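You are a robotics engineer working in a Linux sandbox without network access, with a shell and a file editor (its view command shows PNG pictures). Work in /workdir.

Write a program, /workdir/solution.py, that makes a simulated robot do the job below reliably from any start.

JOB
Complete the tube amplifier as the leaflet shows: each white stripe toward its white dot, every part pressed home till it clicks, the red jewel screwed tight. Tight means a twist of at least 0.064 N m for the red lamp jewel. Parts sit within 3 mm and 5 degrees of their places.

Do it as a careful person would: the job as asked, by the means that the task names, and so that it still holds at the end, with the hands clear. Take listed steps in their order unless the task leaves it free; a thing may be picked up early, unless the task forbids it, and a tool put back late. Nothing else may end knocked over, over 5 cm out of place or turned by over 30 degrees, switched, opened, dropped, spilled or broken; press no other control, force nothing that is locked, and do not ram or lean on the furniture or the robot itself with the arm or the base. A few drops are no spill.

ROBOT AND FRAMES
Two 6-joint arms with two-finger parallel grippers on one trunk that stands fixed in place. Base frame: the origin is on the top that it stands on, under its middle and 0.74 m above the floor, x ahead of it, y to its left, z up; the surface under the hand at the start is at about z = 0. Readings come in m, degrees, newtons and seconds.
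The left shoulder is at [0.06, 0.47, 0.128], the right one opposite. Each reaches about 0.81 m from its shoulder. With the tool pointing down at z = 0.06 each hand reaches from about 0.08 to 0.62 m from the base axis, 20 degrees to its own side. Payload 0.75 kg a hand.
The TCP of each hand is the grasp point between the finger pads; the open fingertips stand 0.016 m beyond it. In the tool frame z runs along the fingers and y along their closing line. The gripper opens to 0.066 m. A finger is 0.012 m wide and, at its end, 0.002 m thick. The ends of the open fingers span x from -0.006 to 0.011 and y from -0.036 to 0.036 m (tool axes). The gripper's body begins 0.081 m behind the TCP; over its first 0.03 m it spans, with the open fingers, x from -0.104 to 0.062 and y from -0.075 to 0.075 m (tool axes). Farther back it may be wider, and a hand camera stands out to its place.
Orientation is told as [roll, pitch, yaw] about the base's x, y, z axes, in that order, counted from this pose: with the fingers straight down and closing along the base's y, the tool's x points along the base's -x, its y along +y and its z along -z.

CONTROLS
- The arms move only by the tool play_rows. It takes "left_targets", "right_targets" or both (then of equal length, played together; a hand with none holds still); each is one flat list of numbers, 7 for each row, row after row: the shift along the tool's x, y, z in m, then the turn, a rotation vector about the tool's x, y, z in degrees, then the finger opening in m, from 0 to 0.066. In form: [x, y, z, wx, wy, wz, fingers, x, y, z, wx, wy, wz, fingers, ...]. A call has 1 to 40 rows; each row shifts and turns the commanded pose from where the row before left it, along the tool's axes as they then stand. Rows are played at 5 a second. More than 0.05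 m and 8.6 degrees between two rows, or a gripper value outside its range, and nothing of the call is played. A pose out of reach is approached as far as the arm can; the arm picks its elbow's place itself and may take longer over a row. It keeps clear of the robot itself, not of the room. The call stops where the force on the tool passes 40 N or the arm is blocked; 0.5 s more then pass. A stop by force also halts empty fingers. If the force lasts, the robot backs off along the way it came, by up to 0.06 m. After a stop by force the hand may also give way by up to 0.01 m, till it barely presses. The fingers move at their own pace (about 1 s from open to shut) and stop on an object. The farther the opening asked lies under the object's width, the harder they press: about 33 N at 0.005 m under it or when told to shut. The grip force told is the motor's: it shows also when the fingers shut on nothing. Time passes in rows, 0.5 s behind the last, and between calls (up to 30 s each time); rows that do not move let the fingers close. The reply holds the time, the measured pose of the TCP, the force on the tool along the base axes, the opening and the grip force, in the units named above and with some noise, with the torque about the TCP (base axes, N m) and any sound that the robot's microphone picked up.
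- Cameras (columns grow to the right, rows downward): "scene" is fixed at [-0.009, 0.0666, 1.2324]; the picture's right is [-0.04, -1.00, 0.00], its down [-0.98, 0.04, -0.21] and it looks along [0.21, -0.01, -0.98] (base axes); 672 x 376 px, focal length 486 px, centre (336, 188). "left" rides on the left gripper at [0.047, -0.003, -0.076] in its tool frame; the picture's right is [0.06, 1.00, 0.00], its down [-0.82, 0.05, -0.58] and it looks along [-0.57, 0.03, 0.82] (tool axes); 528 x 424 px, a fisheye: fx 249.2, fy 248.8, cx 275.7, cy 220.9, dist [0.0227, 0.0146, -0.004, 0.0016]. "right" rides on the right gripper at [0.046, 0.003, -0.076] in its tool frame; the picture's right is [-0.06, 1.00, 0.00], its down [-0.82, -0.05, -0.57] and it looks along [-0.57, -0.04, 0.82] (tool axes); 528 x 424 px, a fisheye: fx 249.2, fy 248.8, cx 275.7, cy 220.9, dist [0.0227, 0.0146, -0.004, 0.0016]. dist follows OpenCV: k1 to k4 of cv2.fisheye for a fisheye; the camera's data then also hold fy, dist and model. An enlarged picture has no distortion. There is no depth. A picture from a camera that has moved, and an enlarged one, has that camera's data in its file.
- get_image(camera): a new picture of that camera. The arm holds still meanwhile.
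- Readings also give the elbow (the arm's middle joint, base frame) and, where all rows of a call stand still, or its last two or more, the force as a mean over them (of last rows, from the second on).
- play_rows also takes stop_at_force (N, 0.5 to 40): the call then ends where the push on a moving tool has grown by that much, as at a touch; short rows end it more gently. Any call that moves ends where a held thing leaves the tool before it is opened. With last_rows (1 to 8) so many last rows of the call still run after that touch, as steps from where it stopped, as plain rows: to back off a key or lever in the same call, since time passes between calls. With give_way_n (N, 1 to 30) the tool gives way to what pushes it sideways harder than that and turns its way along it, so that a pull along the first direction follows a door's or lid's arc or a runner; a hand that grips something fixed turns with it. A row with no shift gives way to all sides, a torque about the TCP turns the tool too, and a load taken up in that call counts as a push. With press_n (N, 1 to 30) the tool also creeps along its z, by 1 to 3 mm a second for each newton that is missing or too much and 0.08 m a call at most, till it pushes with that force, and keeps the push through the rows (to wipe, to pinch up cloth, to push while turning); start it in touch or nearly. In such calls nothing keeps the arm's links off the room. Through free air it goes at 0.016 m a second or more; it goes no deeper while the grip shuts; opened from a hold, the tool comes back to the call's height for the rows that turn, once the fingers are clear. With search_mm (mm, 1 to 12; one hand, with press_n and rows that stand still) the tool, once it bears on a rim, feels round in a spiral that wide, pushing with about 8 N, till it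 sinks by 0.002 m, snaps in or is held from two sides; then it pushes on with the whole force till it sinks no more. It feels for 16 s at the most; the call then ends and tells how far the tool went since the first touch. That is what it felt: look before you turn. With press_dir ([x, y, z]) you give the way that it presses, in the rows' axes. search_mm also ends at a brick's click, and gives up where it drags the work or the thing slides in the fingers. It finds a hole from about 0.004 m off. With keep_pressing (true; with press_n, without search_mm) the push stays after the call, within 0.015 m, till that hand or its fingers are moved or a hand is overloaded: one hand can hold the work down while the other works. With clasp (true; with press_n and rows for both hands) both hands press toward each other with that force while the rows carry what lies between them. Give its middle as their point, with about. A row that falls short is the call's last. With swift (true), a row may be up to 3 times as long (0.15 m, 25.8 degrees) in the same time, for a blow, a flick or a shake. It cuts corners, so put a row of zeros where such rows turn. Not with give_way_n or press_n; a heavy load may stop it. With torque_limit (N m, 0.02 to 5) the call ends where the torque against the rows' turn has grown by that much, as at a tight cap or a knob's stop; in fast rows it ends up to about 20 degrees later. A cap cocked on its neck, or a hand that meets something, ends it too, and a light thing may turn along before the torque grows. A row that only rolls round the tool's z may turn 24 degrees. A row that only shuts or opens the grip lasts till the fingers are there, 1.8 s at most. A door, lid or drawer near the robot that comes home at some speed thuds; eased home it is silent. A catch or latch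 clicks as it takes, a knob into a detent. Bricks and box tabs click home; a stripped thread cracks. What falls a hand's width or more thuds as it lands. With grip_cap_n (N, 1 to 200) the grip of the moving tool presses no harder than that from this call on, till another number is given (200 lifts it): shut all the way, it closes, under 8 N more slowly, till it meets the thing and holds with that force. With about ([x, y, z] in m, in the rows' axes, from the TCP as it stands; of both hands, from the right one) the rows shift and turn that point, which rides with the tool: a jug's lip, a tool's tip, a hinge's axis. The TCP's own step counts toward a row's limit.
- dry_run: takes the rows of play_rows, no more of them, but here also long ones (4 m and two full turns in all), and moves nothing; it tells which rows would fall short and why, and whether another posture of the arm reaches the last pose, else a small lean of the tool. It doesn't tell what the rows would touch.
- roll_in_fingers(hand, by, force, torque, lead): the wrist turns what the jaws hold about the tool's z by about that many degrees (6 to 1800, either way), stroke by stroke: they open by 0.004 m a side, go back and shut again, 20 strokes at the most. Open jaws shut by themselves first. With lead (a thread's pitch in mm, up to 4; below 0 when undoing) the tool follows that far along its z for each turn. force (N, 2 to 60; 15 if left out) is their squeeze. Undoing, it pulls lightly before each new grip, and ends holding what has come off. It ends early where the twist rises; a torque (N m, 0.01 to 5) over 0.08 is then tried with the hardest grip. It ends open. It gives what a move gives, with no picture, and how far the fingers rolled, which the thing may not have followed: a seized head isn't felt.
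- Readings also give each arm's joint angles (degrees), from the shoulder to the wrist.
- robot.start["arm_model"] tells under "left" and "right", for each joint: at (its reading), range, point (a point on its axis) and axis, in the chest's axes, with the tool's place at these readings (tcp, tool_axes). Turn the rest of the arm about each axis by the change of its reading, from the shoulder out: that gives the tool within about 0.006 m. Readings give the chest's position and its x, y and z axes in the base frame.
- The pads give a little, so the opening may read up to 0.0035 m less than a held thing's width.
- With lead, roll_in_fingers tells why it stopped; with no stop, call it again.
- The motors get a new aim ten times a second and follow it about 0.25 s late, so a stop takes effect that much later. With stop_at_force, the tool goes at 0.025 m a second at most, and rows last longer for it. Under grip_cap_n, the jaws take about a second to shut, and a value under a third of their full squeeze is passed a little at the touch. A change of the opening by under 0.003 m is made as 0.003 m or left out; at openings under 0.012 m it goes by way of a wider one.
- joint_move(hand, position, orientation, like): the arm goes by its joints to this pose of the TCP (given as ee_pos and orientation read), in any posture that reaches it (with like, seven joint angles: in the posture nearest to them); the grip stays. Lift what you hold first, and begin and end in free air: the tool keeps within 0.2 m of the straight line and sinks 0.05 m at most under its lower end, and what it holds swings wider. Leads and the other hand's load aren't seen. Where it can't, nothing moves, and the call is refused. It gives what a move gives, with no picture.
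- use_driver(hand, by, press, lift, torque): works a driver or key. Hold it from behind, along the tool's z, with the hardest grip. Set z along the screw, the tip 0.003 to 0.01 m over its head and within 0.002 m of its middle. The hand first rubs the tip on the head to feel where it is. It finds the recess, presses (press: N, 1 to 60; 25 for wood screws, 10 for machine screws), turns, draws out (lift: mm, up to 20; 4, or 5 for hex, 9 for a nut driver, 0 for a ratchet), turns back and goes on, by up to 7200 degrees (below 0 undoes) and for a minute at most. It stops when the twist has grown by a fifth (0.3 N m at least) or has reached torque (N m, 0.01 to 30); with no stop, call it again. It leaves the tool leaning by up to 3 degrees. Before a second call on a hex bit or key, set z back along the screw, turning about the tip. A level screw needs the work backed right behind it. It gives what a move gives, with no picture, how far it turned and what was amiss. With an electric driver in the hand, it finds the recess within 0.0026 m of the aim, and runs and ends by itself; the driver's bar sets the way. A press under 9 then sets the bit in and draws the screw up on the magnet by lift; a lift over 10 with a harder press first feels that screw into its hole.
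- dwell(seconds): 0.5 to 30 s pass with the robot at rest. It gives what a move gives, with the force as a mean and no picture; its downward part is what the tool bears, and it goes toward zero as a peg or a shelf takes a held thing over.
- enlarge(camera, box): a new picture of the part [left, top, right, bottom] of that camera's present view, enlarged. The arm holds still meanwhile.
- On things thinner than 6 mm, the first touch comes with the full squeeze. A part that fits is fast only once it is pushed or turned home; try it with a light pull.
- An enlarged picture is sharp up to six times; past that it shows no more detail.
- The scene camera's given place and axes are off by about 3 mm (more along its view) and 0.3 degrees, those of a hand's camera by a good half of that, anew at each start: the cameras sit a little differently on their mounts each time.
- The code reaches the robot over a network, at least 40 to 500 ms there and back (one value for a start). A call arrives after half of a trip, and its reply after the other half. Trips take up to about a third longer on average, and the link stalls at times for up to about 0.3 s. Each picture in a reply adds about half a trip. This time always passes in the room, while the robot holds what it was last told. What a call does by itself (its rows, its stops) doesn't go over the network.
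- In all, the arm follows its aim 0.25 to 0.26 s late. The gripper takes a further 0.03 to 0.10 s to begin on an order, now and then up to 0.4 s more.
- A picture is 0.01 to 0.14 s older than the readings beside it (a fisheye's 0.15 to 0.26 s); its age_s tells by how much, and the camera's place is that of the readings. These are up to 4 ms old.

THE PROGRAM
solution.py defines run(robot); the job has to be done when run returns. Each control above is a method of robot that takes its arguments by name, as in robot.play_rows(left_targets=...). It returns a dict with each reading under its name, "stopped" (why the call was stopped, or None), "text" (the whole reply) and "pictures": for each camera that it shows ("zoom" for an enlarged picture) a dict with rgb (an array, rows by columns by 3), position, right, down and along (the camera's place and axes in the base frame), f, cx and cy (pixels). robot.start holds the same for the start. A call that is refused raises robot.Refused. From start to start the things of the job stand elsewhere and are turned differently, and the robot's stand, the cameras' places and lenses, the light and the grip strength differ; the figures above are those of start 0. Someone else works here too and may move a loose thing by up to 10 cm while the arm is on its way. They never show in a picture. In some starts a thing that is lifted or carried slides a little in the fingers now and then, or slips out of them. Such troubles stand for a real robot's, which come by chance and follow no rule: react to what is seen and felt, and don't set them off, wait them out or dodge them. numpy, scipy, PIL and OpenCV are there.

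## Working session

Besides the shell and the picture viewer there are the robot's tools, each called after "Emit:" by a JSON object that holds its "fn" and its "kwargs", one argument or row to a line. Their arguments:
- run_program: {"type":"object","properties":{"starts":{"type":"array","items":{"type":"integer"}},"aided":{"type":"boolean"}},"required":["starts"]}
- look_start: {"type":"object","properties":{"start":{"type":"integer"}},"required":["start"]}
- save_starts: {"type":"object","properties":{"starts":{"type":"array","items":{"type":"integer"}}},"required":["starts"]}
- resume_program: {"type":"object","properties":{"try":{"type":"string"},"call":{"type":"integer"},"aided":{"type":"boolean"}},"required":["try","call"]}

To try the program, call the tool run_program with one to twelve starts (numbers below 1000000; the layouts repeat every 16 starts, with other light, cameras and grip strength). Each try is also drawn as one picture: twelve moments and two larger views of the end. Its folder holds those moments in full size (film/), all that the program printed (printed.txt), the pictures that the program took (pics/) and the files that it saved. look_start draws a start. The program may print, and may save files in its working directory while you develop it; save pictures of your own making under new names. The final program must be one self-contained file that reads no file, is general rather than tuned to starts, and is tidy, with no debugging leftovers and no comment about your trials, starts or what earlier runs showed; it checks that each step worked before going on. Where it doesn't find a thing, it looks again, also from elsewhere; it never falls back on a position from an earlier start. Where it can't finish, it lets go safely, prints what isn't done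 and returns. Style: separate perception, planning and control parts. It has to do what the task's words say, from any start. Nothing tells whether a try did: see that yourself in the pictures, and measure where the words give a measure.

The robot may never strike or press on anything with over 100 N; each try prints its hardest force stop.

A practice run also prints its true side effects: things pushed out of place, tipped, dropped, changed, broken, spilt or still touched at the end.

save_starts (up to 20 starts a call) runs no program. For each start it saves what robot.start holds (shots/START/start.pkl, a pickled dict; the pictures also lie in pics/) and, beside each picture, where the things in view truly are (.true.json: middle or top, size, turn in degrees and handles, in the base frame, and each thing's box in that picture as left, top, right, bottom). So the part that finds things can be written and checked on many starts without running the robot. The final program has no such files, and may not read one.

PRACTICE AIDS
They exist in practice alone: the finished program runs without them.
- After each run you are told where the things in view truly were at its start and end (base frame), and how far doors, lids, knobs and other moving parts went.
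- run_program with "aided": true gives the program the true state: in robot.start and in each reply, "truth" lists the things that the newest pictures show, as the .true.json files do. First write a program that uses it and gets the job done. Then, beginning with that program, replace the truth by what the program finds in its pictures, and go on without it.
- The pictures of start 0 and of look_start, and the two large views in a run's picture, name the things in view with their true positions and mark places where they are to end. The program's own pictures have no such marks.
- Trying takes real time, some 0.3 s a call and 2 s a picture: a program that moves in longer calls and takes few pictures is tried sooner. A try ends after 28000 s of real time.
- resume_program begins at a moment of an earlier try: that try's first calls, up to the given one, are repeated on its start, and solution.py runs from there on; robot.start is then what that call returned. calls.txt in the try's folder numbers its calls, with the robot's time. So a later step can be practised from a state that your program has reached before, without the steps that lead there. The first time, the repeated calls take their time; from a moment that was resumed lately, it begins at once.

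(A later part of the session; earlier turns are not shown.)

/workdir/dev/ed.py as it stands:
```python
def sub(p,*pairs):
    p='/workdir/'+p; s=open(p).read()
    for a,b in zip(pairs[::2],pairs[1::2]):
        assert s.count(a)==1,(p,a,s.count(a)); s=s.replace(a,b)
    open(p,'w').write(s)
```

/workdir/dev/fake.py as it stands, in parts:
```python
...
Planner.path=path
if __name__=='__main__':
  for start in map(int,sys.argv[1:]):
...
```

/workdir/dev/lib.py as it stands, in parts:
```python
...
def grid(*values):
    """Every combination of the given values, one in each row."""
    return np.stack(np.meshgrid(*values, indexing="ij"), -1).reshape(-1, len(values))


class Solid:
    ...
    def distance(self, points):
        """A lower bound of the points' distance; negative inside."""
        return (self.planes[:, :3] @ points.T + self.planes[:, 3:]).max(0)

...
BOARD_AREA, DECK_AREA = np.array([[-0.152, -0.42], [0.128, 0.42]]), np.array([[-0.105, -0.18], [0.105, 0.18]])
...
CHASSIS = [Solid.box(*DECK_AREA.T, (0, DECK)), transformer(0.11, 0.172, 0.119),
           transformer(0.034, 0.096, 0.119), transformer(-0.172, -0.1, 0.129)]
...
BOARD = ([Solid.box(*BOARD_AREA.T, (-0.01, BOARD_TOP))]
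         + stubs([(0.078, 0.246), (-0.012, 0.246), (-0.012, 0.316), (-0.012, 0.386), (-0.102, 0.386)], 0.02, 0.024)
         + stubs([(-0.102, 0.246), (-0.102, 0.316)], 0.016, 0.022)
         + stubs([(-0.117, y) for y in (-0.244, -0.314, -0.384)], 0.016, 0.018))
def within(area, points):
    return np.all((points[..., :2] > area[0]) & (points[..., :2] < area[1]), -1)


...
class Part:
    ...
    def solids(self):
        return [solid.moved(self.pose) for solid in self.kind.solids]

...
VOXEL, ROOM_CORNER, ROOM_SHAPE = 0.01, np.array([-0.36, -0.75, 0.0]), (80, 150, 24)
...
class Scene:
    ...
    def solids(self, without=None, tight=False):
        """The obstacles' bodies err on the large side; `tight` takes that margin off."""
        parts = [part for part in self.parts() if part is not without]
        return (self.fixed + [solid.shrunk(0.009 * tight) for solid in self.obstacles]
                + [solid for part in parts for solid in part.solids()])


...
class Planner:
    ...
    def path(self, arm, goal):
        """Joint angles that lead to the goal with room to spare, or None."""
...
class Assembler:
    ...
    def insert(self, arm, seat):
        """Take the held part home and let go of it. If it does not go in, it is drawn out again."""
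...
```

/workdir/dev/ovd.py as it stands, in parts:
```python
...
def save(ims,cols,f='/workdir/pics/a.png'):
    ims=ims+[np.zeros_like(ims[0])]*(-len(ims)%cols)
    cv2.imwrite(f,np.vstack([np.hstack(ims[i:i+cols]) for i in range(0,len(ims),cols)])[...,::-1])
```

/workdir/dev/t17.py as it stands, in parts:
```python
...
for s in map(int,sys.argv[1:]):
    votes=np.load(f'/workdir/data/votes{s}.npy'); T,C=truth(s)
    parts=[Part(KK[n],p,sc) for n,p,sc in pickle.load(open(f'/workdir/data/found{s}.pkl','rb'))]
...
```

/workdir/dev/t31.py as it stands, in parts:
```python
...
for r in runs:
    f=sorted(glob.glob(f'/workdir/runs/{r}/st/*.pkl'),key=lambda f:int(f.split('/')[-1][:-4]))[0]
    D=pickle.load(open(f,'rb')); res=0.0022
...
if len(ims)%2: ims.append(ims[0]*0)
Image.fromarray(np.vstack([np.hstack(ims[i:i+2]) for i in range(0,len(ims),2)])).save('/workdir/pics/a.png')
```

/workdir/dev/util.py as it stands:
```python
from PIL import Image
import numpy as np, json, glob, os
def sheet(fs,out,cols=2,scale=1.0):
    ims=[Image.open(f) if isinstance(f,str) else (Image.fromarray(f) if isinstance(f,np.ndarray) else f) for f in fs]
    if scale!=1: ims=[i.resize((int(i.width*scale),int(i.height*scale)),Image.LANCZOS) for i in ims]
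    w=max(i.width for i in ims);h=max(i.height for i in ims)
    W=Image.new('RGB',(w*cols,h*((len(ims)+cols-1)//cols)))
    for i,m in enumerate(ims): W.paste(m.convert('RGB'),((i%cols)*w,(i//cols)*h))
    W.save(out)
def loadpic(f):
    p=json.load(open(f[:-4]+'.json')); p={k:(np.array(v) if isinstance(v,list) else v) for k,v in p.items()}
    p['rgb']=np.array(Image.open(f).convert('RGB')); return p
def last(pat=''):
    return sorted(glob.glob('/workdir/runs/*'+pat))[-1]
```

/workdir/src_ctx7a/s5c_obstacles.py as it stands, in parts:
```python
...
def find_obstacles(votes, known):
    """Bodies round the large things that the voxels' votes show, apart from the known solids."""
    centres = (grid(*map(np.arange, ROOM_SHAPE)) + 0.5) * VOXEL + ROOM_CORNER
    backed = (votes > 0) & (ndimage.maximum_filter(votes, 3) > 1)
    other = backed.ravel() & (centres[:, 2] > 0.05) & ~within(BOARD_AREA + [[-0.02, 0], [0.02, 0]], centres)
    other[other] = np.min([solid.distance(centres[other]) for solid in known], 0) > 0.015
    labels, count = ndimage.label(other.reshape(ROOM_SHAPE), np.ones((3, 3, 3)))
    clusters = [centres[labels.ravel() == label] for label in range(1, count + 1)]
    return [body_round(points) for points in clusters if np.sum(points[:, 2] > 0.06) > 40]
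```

```bash
cd /workdir; cat dev/data.py | head -60; cat dev/devtools.py | head -150; cat src/s3b_body.py; ls data
```

```text
import sys,json,glob; sys.path.insert(0,'/workdir/dev')
from lib import *
from util import *
def survey(s):
    D=pickle.load(open(f'/workdir/data/survey{s}.pkl','rb'))
    return [vload(z) for d in D for z in d[3]],[(vload(d[1]),vload(d[2])) for d in D]
def truth(s):
    T={}
    for f in glob.glob(f'/workdir/shots/{s%16}/pics/*.true.json'):
        for x in json.load(open(f))['things']: T[(x['name'],tuple(x['centre']))]=x
    C=np.array([x for x in T.values() if 'chassis' in x['name']][0]['centre'])*[1,1,0]
    return [(x['name'],np.array(x['centre'])-C,x['yaw'],x['tilt']) for x in T.values() if 'chassis' not in x['name']],C
def mosaic(Z,z=0.012,res=0.001,X=(0.32,-0.36),Y=(0.75,-0.75)):
    xs=np.arange(X[0],X[1],-res); ys=np.arange(Y[0],Y[1],-res)
    P=np.stack([*np.meshgrid(xs,ys,indexing='ij'),np.full((len(xs),len(ys)),z)],-1)
    out=np.zeros((len(xs),len(ys),3),np.uint8); best=np.full(out.shape[:2],9.); n=np.zeros(out.shape[:2],int)
    for v in Z:
        px=v.project(P); ok=v.shows(px); d=length((P-v.eye)[...,:2]); n+=ok; ok&=d<best
        out[ok]=sample(v.rgb,px[ok]); best[ok]=d[ok]
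    return out,n
KN={'small tube':SMALL_TUBE,'blue capacitor':CAPACITOR,'black power tube':POWER_TUBE,'brown rectifier tube':RECTIFIER,'tube shield':SHIELD,'pointer knob':KNOB,'jewel':JEWEL}
def posed(k,c,axis): R=axes_from(axis,UP if abs(axis[2])<.9 else X_AXIS); return frame(R,c-R@k.middle)
def overlay(v,k,pose,half=None,n=396,pts=None):
    c=transform(pose,k.middle); half=half or max(k.height,2*k.radius)*0.6
    A=axes_from(c-v.eye,v.pose[:3,0]); im=centred(v,c,half,n)
    P=part_edges(k,pose,v.eye)[0] if pts is None else pts; P=P[~hidden(v.blinds,P,v.eye,.0005)]
    l=(P-v.eye)@A; uv=(l[:,:2]/l[:,2:]*length(c-v.eye)+half)/2/half*n-.5
    for u in uv: cv2.circle(im,(int(u[0]*16),int(u[1]*16)),10,(0,255,0),-1,cv2.LINE_AA,4)
    return im
import pickle, time, os, sys
np.set_printoptions(precision=4, suppress=True, linewidth=200)
def dump(name, obj):
    pickle.dump(obj, open(name + '.pkl', 'wb'))
def vstate(v):
    return {k:x for k,x in v.__dict__.items() if k not in ("edges","blinds")}
def vload(d):
    v = View.__new__(View); v.blinds=list(CHASSIS); v.__dict__.update(d); return v
def start_no(): return int(os.getcwd().split('start')[-1].split('_')[0])
def dtruth(robot,r=None):
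    t=(r or robot.start)['truth']; C=np.array([x for x in robot.start['truth'] if 'chassis' in x['name']][0]['centre'])*[1,1,0]
    return [(x['name'],np.array(x['centre'])-C,x['yaw'],x['tilt']) for x in t]
def cube(p,r): return np.asarray(p)+r*np.r_[np.eye(3),-np.eye(3)]
def centred(v,p,half,n=396,xhint=None,ticks=0.01):
    A=axes_from(p-v.eye,v.pose[:3,0] if xhint is None else xhint); g=(np.arange(n)+.5)/n*2*half-half
    im=sample(v.rgb,v.project(p+g[None,:,None]*A[:,0]+g[:,None,None]*A[:,1])).copy()
    for t in np.arange(-int(half/ticks),int(half/ticks)+1)*ticks:
        k=int((t+half)/2/half*n)
        if 0<=k<n: im[:6 if abs(t)>1e-9 else 12,k]=(255,255,0); im[k,:6 if abs(t)>1e-9 else 12]=(255,255,0)
    return im
def show(tag,a,r=None):
    r=r or a.reading
    extra=[l for l in r['text'].split('\n') if not l.startswith(('left_','right_','chest','t:','left joints','right joints'))]
    print(tag,'t',r['t'],'p',a.pose()[:3,3]*1000,'F',a.value('force'),'Tq',a.value('ft_torque'),'gap',a.value('finger_gap'),a.value('finger_force'),r['stopped'],extra)
KK={k.name:k for k in KIT}
DONE=[]; LOG=None; SHOTS=[]; NCALL=[0]; CELL_=[None]
def log(*a):
    global LOG
    if LOG is None: LOG=open('log.txt','a')
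    print(*a,file=LOG,flush=True)
def now(): return CELL_[0].arms[0].readings['t'] if CELL_[0] else 0
def mm(x): return '['+' '.join('%.1f'%(v*1e3) for v in x)+']'
def deg(x): return '['+' '.join('%.1f'%v for v in np.degrees(x))+']'
def doverlay(v,k,pose,n=300,text=''):
    c=transform(pose,k.middle); half=max(k.height*0.62,2*k.radius*0.9)
    A=axes_from(c-v.eye,v.pose[:3,0]); im=centred(v,c,half,n)
    P=part_edges(k,pose,v.eye,3*MM)[0]; P=P[~hidden(v.blinds,P,v.eye,.0005)]
    for Q,col in ((P,(0,255,0)),)+(((transform(pose,k.stripe[:,::-1]@np.array([[1,0,0],[0,0,1.]])),(255,0,255)),) if k.stripe is not None else ()):
        l=(Q-v.eye)@A; uv=(l[:,:2]/l[:,2:]*length(c-v.eye)+half)/2/half*n-.5
        for u in uv: cv2.circle(im,(int(u[0]*16),int(u[1]*16)),9 if col[0]==0 else 28,col,-1,cv2.LINE_AA,4)
    cv2.putText(im,text,(8,n-6),0,0.42,(255,255,0),1,cv2.LINE_AA)
    return im
def instrument(robot):
    """Wrap the classes with logging."""
    class Counted:
        Refused=robot.Refused; start=robot.start
        def __getattr__(s,name):
            def f(**k):
                NCALL[0]+=1
                return getattr(robot,name)(**k)
            return f
    call=Arm.call
    def logged_call(self,control,**k):
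        try: return call(self,control,**k)
        finally:
            r=self.readings; extra=[l for l in r['text'].split('\n') if not l.startswith(('left_','right_','chest','t:','left joints','right joints','truth'))]
            n=len(k.get(self.name+'_targets',[]))//7
            log('    #%d t%.1f %s %s%s p%s F%s T%s gap %.1f/%.0f %s'%(NCALL[0],r['t'],self.name[0],control[:4],n or '',mm(place(self.pose())),self.value('force'),self.value('ft_torque'),self.value('finger_gap')*1e3,self.value('finger_force'),' | '.join(extra)[:420]))
    Arm.call=logged_call
    views=[]
    cu=Observer.close_up
    def close_up(self,arm,part,*a):
        v=cu(self,arm,part,*a); views.append(v); return v
    Observer.close_up=close_up
    def watch(name,get):
        o=getattr(Observer,name)
        def g(self,*a,**k):
            views.clear(); part=get(*a); before=(a[0].carried() if name=='measure_held' else part).pose.copy(); r='EXC'; c=time.process_time()
            try:
                r=o(self,*a,**k); return r
            finally:
                sc=[shape_score(part.kind,part.pose,[v]) for v in views]
                st=[find_stripe(part.kind,part.pose,v) for v in views] if part.kind.stripe is not None else []
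                t=' grip %s axis %s'%(mm(transform(a[0].grip,part.kind.middle)),deg(pointing(a[0].grip)[:2])) if name=='measure_held' else ' at %s axis %s roll %.1f'%(mm(place(part.pose)),deg(pointing(part.pose)[:2]),np.degrees(wrap(np.arctan2(part.pose[1,0],part.pose[0,0])-np.pi)))
                log('  %s@%d %s r=%s score %s moved %s turn %s%s known %d stripes %s cpu %.1f'%(name,NCALL[0],part.kind.name,'ok' if isinstance(r,np.ndarray) else str(r)[:5],np.round(sc,2),mm(part.middle-transform(before,part.kind.middle)),deg(rot_vector(axes(part.pose)@axes(before).T)),t,part.roll_known,['%.0f:%.2f'%(np.degrees(wrap(s[0])),s[1]) for s in st],time.process_time()-c))
                os.makedirs('ov',exist_ok=True)
                if views:
                    cv2.imwrite('ov/%04d.jpg'%NCALL[0],np.hstack([doverlay(v,part.kind,part.pose,text='%d %s %.2f'%(NCALL[0],name[-4:],s)) for v,s in zip(views,sc)])[...,::-1])
                    dump('ov/%04d'%NCALL[0],dict(kind=part.kind.name,before=before,after=part.pose,name=name,tool=a[0].pose() if name!='measure_at_rest' else None,views=[(dict(vstate(v),rgb=cv2.imencode('.png',v.rgb)[1]),[(s.corners,s.planes) for s in v.blinds]) for v in views]))
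        setattr(Observer,name,g)
    watch('confirm',lambda arm,part:part); watch('measure_held',lambda arm,*a:arm.held); watch('measure_at_rest',lambda part,arms:part)
    def trace(cls,name,fmt=lambda *a:''):
        o=getattr(cls,name); static=isinstance(cls.__dict__[name],staticmethod)
        def g(*a,**k):
            name in ('fill','insert') or log('%s@%d t%.0f %s'%(name.upper(),NCALL[0],now(),fmt(*(a if static else a[1:]))))
            try: return o(*a,**k)
            except Exception as e:
                if not getattr(e,'logged',0): log('!! %s@%d %s: %s'%(name,NCALL[0],type(e).__name__,e)); e.logged=1
                raise
        setattr(cls,name,staticmethod(g) if static else g)
    trace(Assembler,'fill'); trace(Assembler,'insert')
    trace(Assembler,'close_on',lambda arm,part,pose:'%s tilt %.0f at %s q%s'%(arm.name,np.degrees(grasp_tilt(inverse(part.pose)@pose)),mm(place(pose)),arm.kin.joints_for(pose).round()))
    trace(Assembler,'hand_over',lambda g,t:'cost %.1f'%g.cost)
    for n in ('take','put_down','line_up','press','screw_tight','regrasp_for','press_on_top','lift','unseat','check','clear_hands'): trace(Assembler,n)
    trace(Assembler,'feel_in',lambda arm,seat,*a:'tilt %.1f q%s'%(np.degrees(grasp_tilt(arm.grip)),arm.joints().round()))
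    trace(Assembler,'stroke',lambda arm,seat,poses,o:'%s n%d tilt %.0f'%(arm.name,len(poses),np.degrees(np.arccos(-poses[0][2,2]))))
    trace(Observer,'calibrate'); trace(Observer,'first_survey')
    ln=Arm.lean; HOME=[np.eye(4)]
    def lean(self,force,*a):
        r=ln(self,force,*a); log('  LEAN %.1f'%force,mm(place(self.pose())-place(HOME[0])),deg(rot_vector(axes(self.pose())@axes(HOME[0]).T)),self.value('force'),self.value('ft_torque'),dict(self.heard)); return r
    Arm.lean=lean
    sk=Arm.sink
    def sink(self,pose):
        HOME[0]=pose; e=self.foot_error(pose); n=NCALL[0]; sk(self,pose)
        log('  SINK from',mm(e),'to',mm(self.foot_error(pose)),'tcp',mm(place(self.pose())-place(pose)),'calls',NCALL[0]-n,self.value('force'),dict(self.heard))
    Arm.sink=sink
    po=Arm.poise
    def poise(self,pose,tries):
        n=NCALL[0]; po(self,pose,tries); log('  POISE tries',(NCALL[0]-n)//2,mm(self.foot_error(pose)))
    Arm.poise=poise
    af=Kinematics.allow_for
    def allow_for(self,slide): log('  SLIDE',mm(place(slide)),deg(rot_vector(axes(slide)))); af(self,slide)
    Kinematics.allow_for=allow_for
    trace(Observer,'follow_chassis')
    lp=Observer.list_parts
    def list_parts(self,views,area):
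        c=time.process_time(); lp(self,views,area); log('LISTED cpu %.0f views %d'%(time.process_time()-c,len(views)),'; '.join('%s %.2f %s'%(p.kind.name.split()[-1][:4]+p.kind.name[0],p.score,mm(p.middle)) for p in self.scene.loose if within(area,p.middle)))
    Observer.list_parts=list_parts
    ci=Cell.__init__
    def cell_init(self,r): ci(self,r); CELL_[0]=self
    Cell.__init__=cell_init
    fl=Assembler.prepare
    def fill(self,seat,attempt):
        os.makedirs('st',exist_ok=True); DONE[:]=[SEATS.index(s) for s in self.done]; save_state(self.cell,'st/%d'%NCALL[0])
        log('FILL@%d t%.0f %d %s attempt %d'%(NCALL[0],now(),SEATS.index(seat),seat.name,attempt)); return fl(self,seat,attempt)
    Assembler.prepare=fill
    trace(Observer,'survey',lambda *a:str(a))
    return Counted()
def mkpart(d): return Part(**{k:v for k,v in dict(d,kind=KK[d['kind']]).items() if k!='misses'})
def save_state(cell,name):
    P=lambda p:None if p is None else dict(p.__dict__,kind=p.kind.name)
    dump(name,dict(arms={a.name:dict(kin=(a.kin.errors,a.kin.mount,a.kin.shoulder),slide=a.kin.slide,held=P(a.held),lens=vstate(a.lens),**{k:getattr(a,k) for k in ('trim','opening','grip','command','adrift')}) for a in cell.arms},
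        readings={k:v for k,v in cell.arms[0].readings.items() if k not in ('pictures','truth')},
        obstacles=[(s.corners,s.planes) for s in cell.scene.obstacles],loose=[P(p) for p in cell.scene.loose],seated={SEATS.index(s):P(p) for s,p in cell.scene.seated.items()},ncall=NCALL[0],done=list(DONE)))
def load_state(robot,name):
    D=pickle.load(open(name,'rb')); P=lambda d:None if d is None else mkpart(d)
    first=pickle.load(open('/workdir/shots/0/start.pkl','rb'))
    robot.start=dict(D['readings'],pictures=first['pictures']); cell=Cell(robot); NCALL[0]=D['ncall']
    for a in cell.arms:
        d=dict(D['arms'][a.name]); e,a.kin.mount,a.kin.shoulder=d.pop('kin'); a.kin.slide=d.pop('slide',np.eye(4)); a.kin._set_errors(e); a.held=P(d.pop('held')); a.lens=vload(d.pop('lens')); a.__dict__.update(d)
    cell.scene.fixed+=stand_solids([a.kin for a in cell.arms]); cell.scene.obstacles=[Solid(*s) for s in D['obstacles']]
    cell.scene.loose=[P(p) for p in D['loose']]; cell.scene.seated={SEATS[i]:P(p) for i,p in dict(D['seated']).items()}
    CELL_[0]=cell; DONE[:]=D.get('done',list(dict(D['seated'])))
    return cell
def cached_cell(robot):
    s=start_no(); cell=CELL_[0]=Cell(robot)
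    cal=pickle.load(open(f'/workdir/dev/kin/{s}.pkl','rb'))
    for a in cell.arms:
        e,a.kin.sightings,a.kin.mount=cal[a.name]; a.kin._set_errors(e)
    cell.scene.fixed+=stand_solids([a.kin for a in cell.arms])
# ======================================================================================
# The arms: their shape
# ======================================================================================

PAD = np.array([0.003, 0.0, 0.0])
FINGER_TIP, UPPER_ARM_RADIUS, FOREARM_RADIUS = 0.016, 0.06, 0.04
# Cuts through a finger: z in the tool frame, least and greatest x, thickness.
FINGER_CUTS = np.array([[16, -3, 9, 2], [-20, -12, 14, 14], [-60, -27, 27, 26], [-81, -30, 30, 28]]) * MM
# Boxes of the hand in the tool frame: rail, camera, motor and wrist.
HAND_BOXES = np.array([[(-36, 36), (-75, 75), (-125, -81)], [(30, 63), (-16, 16), (-105, -70)],
                       [(-125, -35), (-28, 28), (-160, -82)], [(-40, 40), (-40, 40), (-240, -125)]]) * MM


@cache
def hand_solids(opening):
    """The two fingers and the boxes of the hand, in the tool frame."""
    fingers = [Solid([(x, side * (opening / 2 + out), z) for z, low, high, thickness in FINGER_CUTS
                      for x in (low, high) for out in (0, thickness)]) for side in (1, -1)]
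    return fingers + [Solid.box(*box) for box in HAND_BOXES]


def box_balls(box, radius):
    """Balls along the edges and over the faces of a box, as rows of centre and radius."""
    lines = [np.linspace(low + radius, high - radius, int((high - low) / (2.2 * radius)) + 1) for low, high in box]
    centres = grid(*lines)
    outer = np.any((centres == centres.min(0)) | (centres == centres.max(0)), 1)
    return np.c_[centres[outer], np.full(outer.sum(), 1.2 * radius)]


@cache
def hand_balls(opening):
    """Balls that fill the hand, in the tool frame."""
    balls = [box_balls(box, radius) for box, radius in zip(HAND_BOXES, (0.011, 0.011, 0.014, 0.02))]
    for z in np.array([15, 10, 4, -3, -11, -20, -30, -42, -56, -70]) * MM:
        low, high, thickness = (np.interp(-z, -FINGER_CUTS[:, 0], FINGER_CUTS[:, k]) for k in (1, 2, 3))
        radius = thickness / 2
        balls += [[(x, side * (opening / 2 + radius), z, radius) for side in (1, -1)
                   for x in np.linspace(low + radius, high - radius, 3)]]
    return np.concatenate(balls)


def part_balls(kind, pose):
    """Balls that fill a part at the given pose."""
    heights = np.linspace(0.4 * kind.radius, kind.height - 0.4 * kind.radius, int(kind.height / 0.012) + 1)
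    return np.c_[transform(pose, heights[:, None] * UP), np.full(len(heights), kind.radius)]


def rod(start, end, radius):
    body = Solid.turned_on_lathe([(-radius / 2, radius), (length(end - start) + radius / 2, radius)], sides=8)
    return body.moved(frame(axes_from(end - start, X_AXIS), start))


def arm_solids(kin, joints, opening):
    elbow, wrist, tool = kin.true_chain(joints)
    return ([solid.moved(tool) for solid in hand_solids(opening)]
            + [rod(kin.true_shoulder, elbow, UPPER_ARM_RADIUS), rod(elbow, wrist, FOREARM_RADIUS)])


def stand_solids(kins):
    """The arms' feet, with the room that the robot keeps round them, and the post between them."""
    profile = [(0, 0.113), (0.055, 0.122), (0.09, 0.12), (0.13, 0.104), (0.17, 0.08)]
    feet = [Solid.turned_on_lathe(profile, kin.true_shoulder[:2], sides=20) for kin in kins]
    middle = np.mean([kin.true_shoulder[:2] for kin in kins], 0) - [kins[0].shoulder[0], 0]
    return feet + [Solid.turned_on_lathe(profile, middle, sides=12)
                   for profile in ([(0, 0.06), (0.13, 0.05)], [(0, 0.04), (1.0, 0.04)])]


def gap_to_solids(centres, radii, solids, enough=0.03):
    """For each stack of balls: its least distance from the solids, counted up to `enough`."""
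    points, radii = centres.reshape(-1, 3), np.broadcast_to(radii, centres.shape[:-1]).ravel()
    order = np.argsort(points[:, 2] - radii)
    points, radii, gaps = points[order], radii[order], np.full(len(points), enough)
    low, high = points.T - (radii + enough), points.T + (radii + enough)
    lowest, highest = low.min(1), high.max(1)
    for solid in solids:
        if np.all(solid.low < highest) and np.all(solid.high > lowest):
            count = np.searchsorted(low[2], solid.high[2])
            near = np.flatnonzero((high[1, :count] > solid.low[1]) & (low[1, :count] < solid.high[1])
                                  & (high[0, :count] > solid.low[0]) & (low[0, :count] < solid.high[0])
                                  & (high[2, :count] > solid.low[2]))
            gaps[near] = np.minimum(gaps[near], solid.distance(points[near]) - radii[near])
    gaps[order] = gaps.copy()
    return gaps.reshape(centres.shape[:-1]).min(-1)


def gap_to_link(centres, radii, start, end, radius):
    along, offsets = (end - start)[:, None], centres - start[:, None]
    nearest = np.clip(dot(offsets, along) / dot(along, along), 0, 1)[..., None] * along
    return (length(offsets - nearest) - radii - radius).min(-1)


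def arm_gaps(kin, joints, balls, solids):
    """For each row of joint angles: how near the arm, with these balls as its hand, comes to the
    solids or to itself."""
    elbow, wrist, tool = kin.true_chain(joints)
    shoulder = np.broadcast_to(kin.true_shoulder, elbow.shape)
    hand, outer = transform(tool, balls[:, :3]), (balls[:, 3] > 0.008) & (balls[:, 3] < 0.02)
    links = [shoulder + (elbow - shoulder) * share for share in (0.7, 1.0)]
    links += [elbow + (wrist - elbow) * share for share in (0.2, 0.4, 0.6, 0.8)]
    radii = np.r_[balls[:, 3], [UPPER_ARM_RADIUS] * 2, [FOREARM_RADIUS] * 4]
    return np.min([gap_to_solids(np.concatenate([hand, np.stack(links, 1)], 1), radii, solids),
                   gap_to_link(hand[:, outer], balls[outer, 3], elbow, links[-1], FOREARM_RADIUS - 0.022),
                   gap_to_link(hand[:, outer], balls[outer, 3], shoulder, elbow, UPPER_ARM_RADIUS - 0.022)], 0)


cand0.pkl
cand8.pkl
close4.pkl
found0.pkl
found1.pkl
found10.pkl
found11.pkl
found12.pkl
found13.pkl
found14.pkl
found15.pkl
found2.pkl
found3.pkl
found4.pkl
found5.pkl
found6.pkl
found7.pkl
found8.pkl
found9.pkl
obst0.pkl
obst1.pkl
obst10.pkl
obst11.pkl
obst12.pkl
obst13.pkl
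obst14.pkl
obst15.pkl
obst2.pkl
obst3.pkl
obst4.pkl
obst5.pkl
obst6.pkl
obst7.pkl
obst8.pkl
obst9.pkl
poses8.pkl
scene0.pkl
scene1.pkl
scene10.pkl
scene11.pkl
scene12.pkl
scene13.pkl
scene14.pkl
scene15.pkl
scene2.pkl
scene3.pkl
scene4.pkl
scene5.pkl
scene6.pkl
scene7.pkl
scene8.pkl
scene9.pkl
survey0.pkl
survey1.pkl
survey10.pkl
survey11.pkl
survey12.pkl
survey13.pkl
survey14.pkl
survey15.pkl
survey2.pkl
survey3.pkl
survey4.pkl
survey5.pkl
survey6.pkl
survey7.pkl
survey8.pkl
survey9.pkl
votes0.npy
votes1.npy
votes10.npy
votes11.npy
votes12.npy
votes13.npy
votes14.npy
votes15.npy
votes2.npy
votes3.npy
votes4.npy
votes5.npy
votes6.npy
votes7.npy
votes8.npy
votes9.npy
```

```bash
cd /workdir/dev; cat > t32.py <<'EOF'
from data import *
from PIL import Image
import matplotlib
EOF
python3 -c "import matplotlib; print(matplotlib.__version__)"; cat > t32.py <<'EOF'
from data import *
from PIL import Image
def pts_of(votes,known):
    centres = (grid(*map(np.arange, ROOM_SHAPE)) + 0.5) * VOXEL + ROOM_CORNER
    backed = (votes > 0) & (ndimage.maximum_filter(votes, 3) > 1)
    other = backed.ravel() & (centres[:, 2] > 0.05) & ~within(BOARD_AREA + [[-0.02, 0], [0.02, 0]], centres)
    other[other] = np.min([solid.distance(centres[other]) for solid in known], 0) > 0.015
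    return centres[other]
ims=[]
res=0.0033
px=lambda p:np.stack([(0.78-p[...,1])/res,(0.46-p[...,0])/res],-1).astype(np.int32)
def plot(P,name,obs=()):
    im=np.full((int(.84/res),int(1.56/res),3),30,np.uint8)
    def draw(c,col): cv2.polylines(im,[cv2.convexHull(px(c))],True,col,1)
    for p in P[np.argsort(P[:,2])]:
        u=px(p); c=cv2.applyColorMap(np.uint8([[np.clip((p[2]-.04)/.2*255,0,255)]]),cv2.COLORMAP_JET)[0,0][::-1]
        im[max(u[1]-1,0):u[1]+2,max(u[0]-1,0):u[0]+2]=c
    for s in CHASSIS+BOARD[:1]: draw(s.corners,(150,150,150))
    for s in obs: draw(s.corners,(255,255,255))
    cv2.putText(im,name,(5,15),0,.5,(255,255,255)); return im
if __name__=='__main__':
  for s in range(16):
    v=np.load(f'/workdir/data/votes{s}.npy')
    ims.append(plot(pts_of(v,CHASSIS+BOARD),str(s)))
  for r in ('024_start122','024_start124'):
    f=sorted(glob.glob(f'/workdir/runs/{r}/st/*.pkl'),key=lambda f:int(f.split('/')[-1][:-4]))[0]
    D=pickle.load(open(f,'rb')); P=np.concatenate([c for c,p in D['obstacles']]); ims.append(plot(P[P[:,2]>0],r))
  Image.fromarray(np.vstack([np.hstack(ims[i:i+3]) for i in range(0,len(ims),3)])).save('/workdir/pics/a.png')
EOF
python3 t32.py
```

```text
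Traceback (most recent call last):
  File "<string>", line 1, in <module>
    import matplotlib; print(matplotlib.__version__)
    ^^^^^^^^^^^^^^^^^
ModuleNotFoundError: No module named 'matplotlib'
```

View /workdir/pics/a.png

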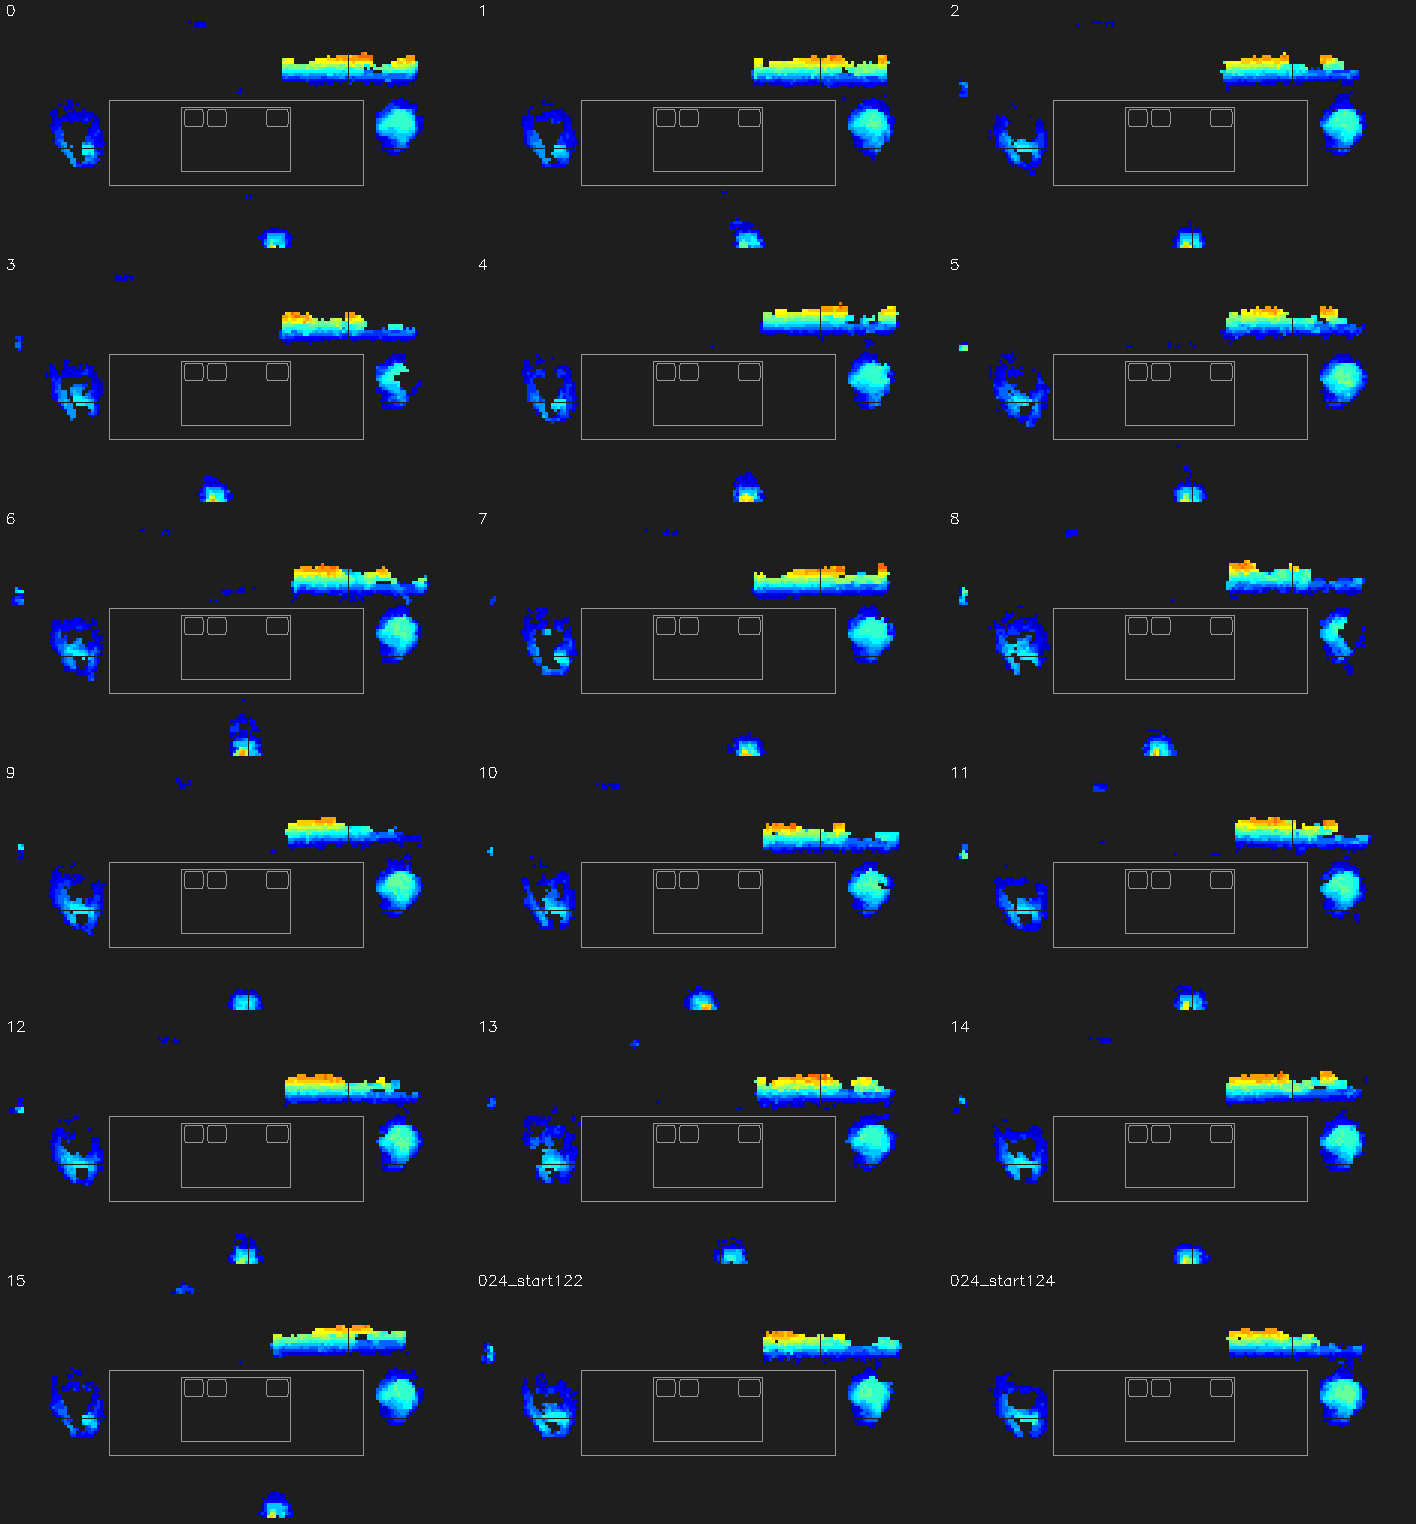

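```bash
cd /workdir; python3 - <<'EOF'
import sys; sys.path.insert(0,'dev')
from ed import sub
sub('src/s5c_obstacles.py','''    labels, count = ndimage.label(other.reshape(ROOM_SHAPE), np.ones((3, 3, 3)))
    clusters = [centres[labels.ravel() == label] for label in range(1, count + 1)]
    return''','''    behind, clusters = centres[:, 0] > BOARD_AREA[1, 0] + 0.02, []
    for side in (behind, ~behind):
        labels, count = ndimage.label((other & side).reshape(ROOM_SHAPE), np.ones((3, 3, 3)))
        clusters += [centres[labels.ravel() == label] for label in range(1, count + 1)]
    return''','''    """Bodies round the large things that the voxels' votes show, apart from the known solids."""''','''    """Bodies round the large things that the voxels' votes show, apart from the known solids. What
    stands behind the board is kept apart from what stands beside it."""''')
EOF
for r in 112 118 119 122 124; do echo "== $r"; grep -E "^!!|END" runs/024_start$r/log.txt | cut -c1-200; done; cat runs/024_start118/printed.txt | tail; grep -n "stopped\|Stopped\|force on" runs/024_start118/log.txt | cut -c1-400 | head
```

```text
== 112
!! screw_tight@1744 Failed: the jewel is not tight yet
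END t 2889.5 calls 1800 cpu 135.730835111 rss 298
== 118
!! take@1114 Lost: the tube shield is not where it was seen
END t 2326.2 calls 1526 cpu 168.30177146 rss 462
== 119
!! take@366 Lost: the blue capacitor is not where it was seen
!! line_up@838 Failed: the stripe of the brown rectifier was not found
!! line_up@856 Failed: the stripe of the brown rectifier was not found
!! line_up@904 Failed: the stripe of the brown rectifier was not found
!! line_up@933 Failed: the stripe of the brown rectifier was not found
!! take@941 Lost: the brown rectifier is not where it was seen
!! close_on@1225 Lost: the fingers did not get round the small tube
!! hand_over@1225 Failed: the fingers did not get round the small tube
!! take@1233 Lost: the small tube is not where it was seen
!! take@1439 Lost: the tube shield is not where it was seen
END t 3374.4 calls 2027 cpu 322.973085115 rss 431
== 122
!! take@763 Lost: the small tube is not where it was seen
!! take@811 Lost: the small tube is not where it was seen
!! take@878 Lost: the small tube is not where it was seen
!! take@1325 Lost: the tube shield is not where it was seen
!! take@1499 Failed: no tube shield was seen where a hand can take it
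!! take@1515 Lost: the tube shield is not where it was seen
!! take@1673 Failed: no tube shield was seen where a hand can take it
!! take@1795 Failed: no tube shield was seen where a hand can take it
!! take@1913 Failed: no tube shield was seen where a hand can take it
END t 2741.7 calls 1913 cpu 819.633065384 rss 501
== 124
!! line_up@823 Failed: the stripe of the small tube was not found
!! line_up@921 Failed: the stripe of the small tube was not found
!! take@1088 Failed: no small tube was seen where a hand can take it
!! take@1202 Failed: no small tube was seen where a hand can take it
!! take@1334 Failed: no small tube was seen where a hand can take it
!! take@1440 Failed: no small tube was seen where a hand can take it
!! take@1562 Failed: no small tube was seen where a hand can take it
!! take@1686 Failed: no small tube was seen where a hand can take it
END t 2420.4 calls 1686 cpu 762.718712451 rss 541
tube shield 3: the tube shield is not where it was seen
The amplifier is complete.
1447:    #1352 t1995.2 r play1 p[-69.8 -56.9 72.5] F[-1.0, -2.8, -0.2] T[0.04, -0.03, 0.02] gap 33.6/0 stops so far: 1, the hardest at 40 N | stopped in row 1 (right hand): the force on the tool passed its limit at 40 N (the readings are from after the stop); the commanded pose is now the measured one
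1642:    #1504 t2291.6 r play16 p[-71.6 -157.5 80.1] F[-0.6, 0.9, 2.6] T[-0.03, -0.02, -0.17] gap 19.6/19 stops so far: 1, the hardest at 40 N | stopped in row 16 (right hand): the torque grew by the amount asked; the commanded pose is now the measured one
1650:    #1511 t2301.2 r play16 p[-69.5 -154.7 80.8] F[0.7, 1.0, 2.2] T[-0.15, 0.07, -0.1] gap 19.9/18 stops so far: 1, the hardest at 40 N | stopped in row 3 (right hand): the torque grew by the amount asked; the commanded pose is now the measured one
1657:    #1517 t2307.8 r play16 p[-70.1 -155.6 79.9] F[1.0, 1.2, 1.1] T[-0.05, -0.02, -0.11] gap 19.9/19 stops so far: 1, the hardest at 40 N | stopped in row 3 (right hand): the torque grew by the amount asked; the commanded pose is now the measured one
```

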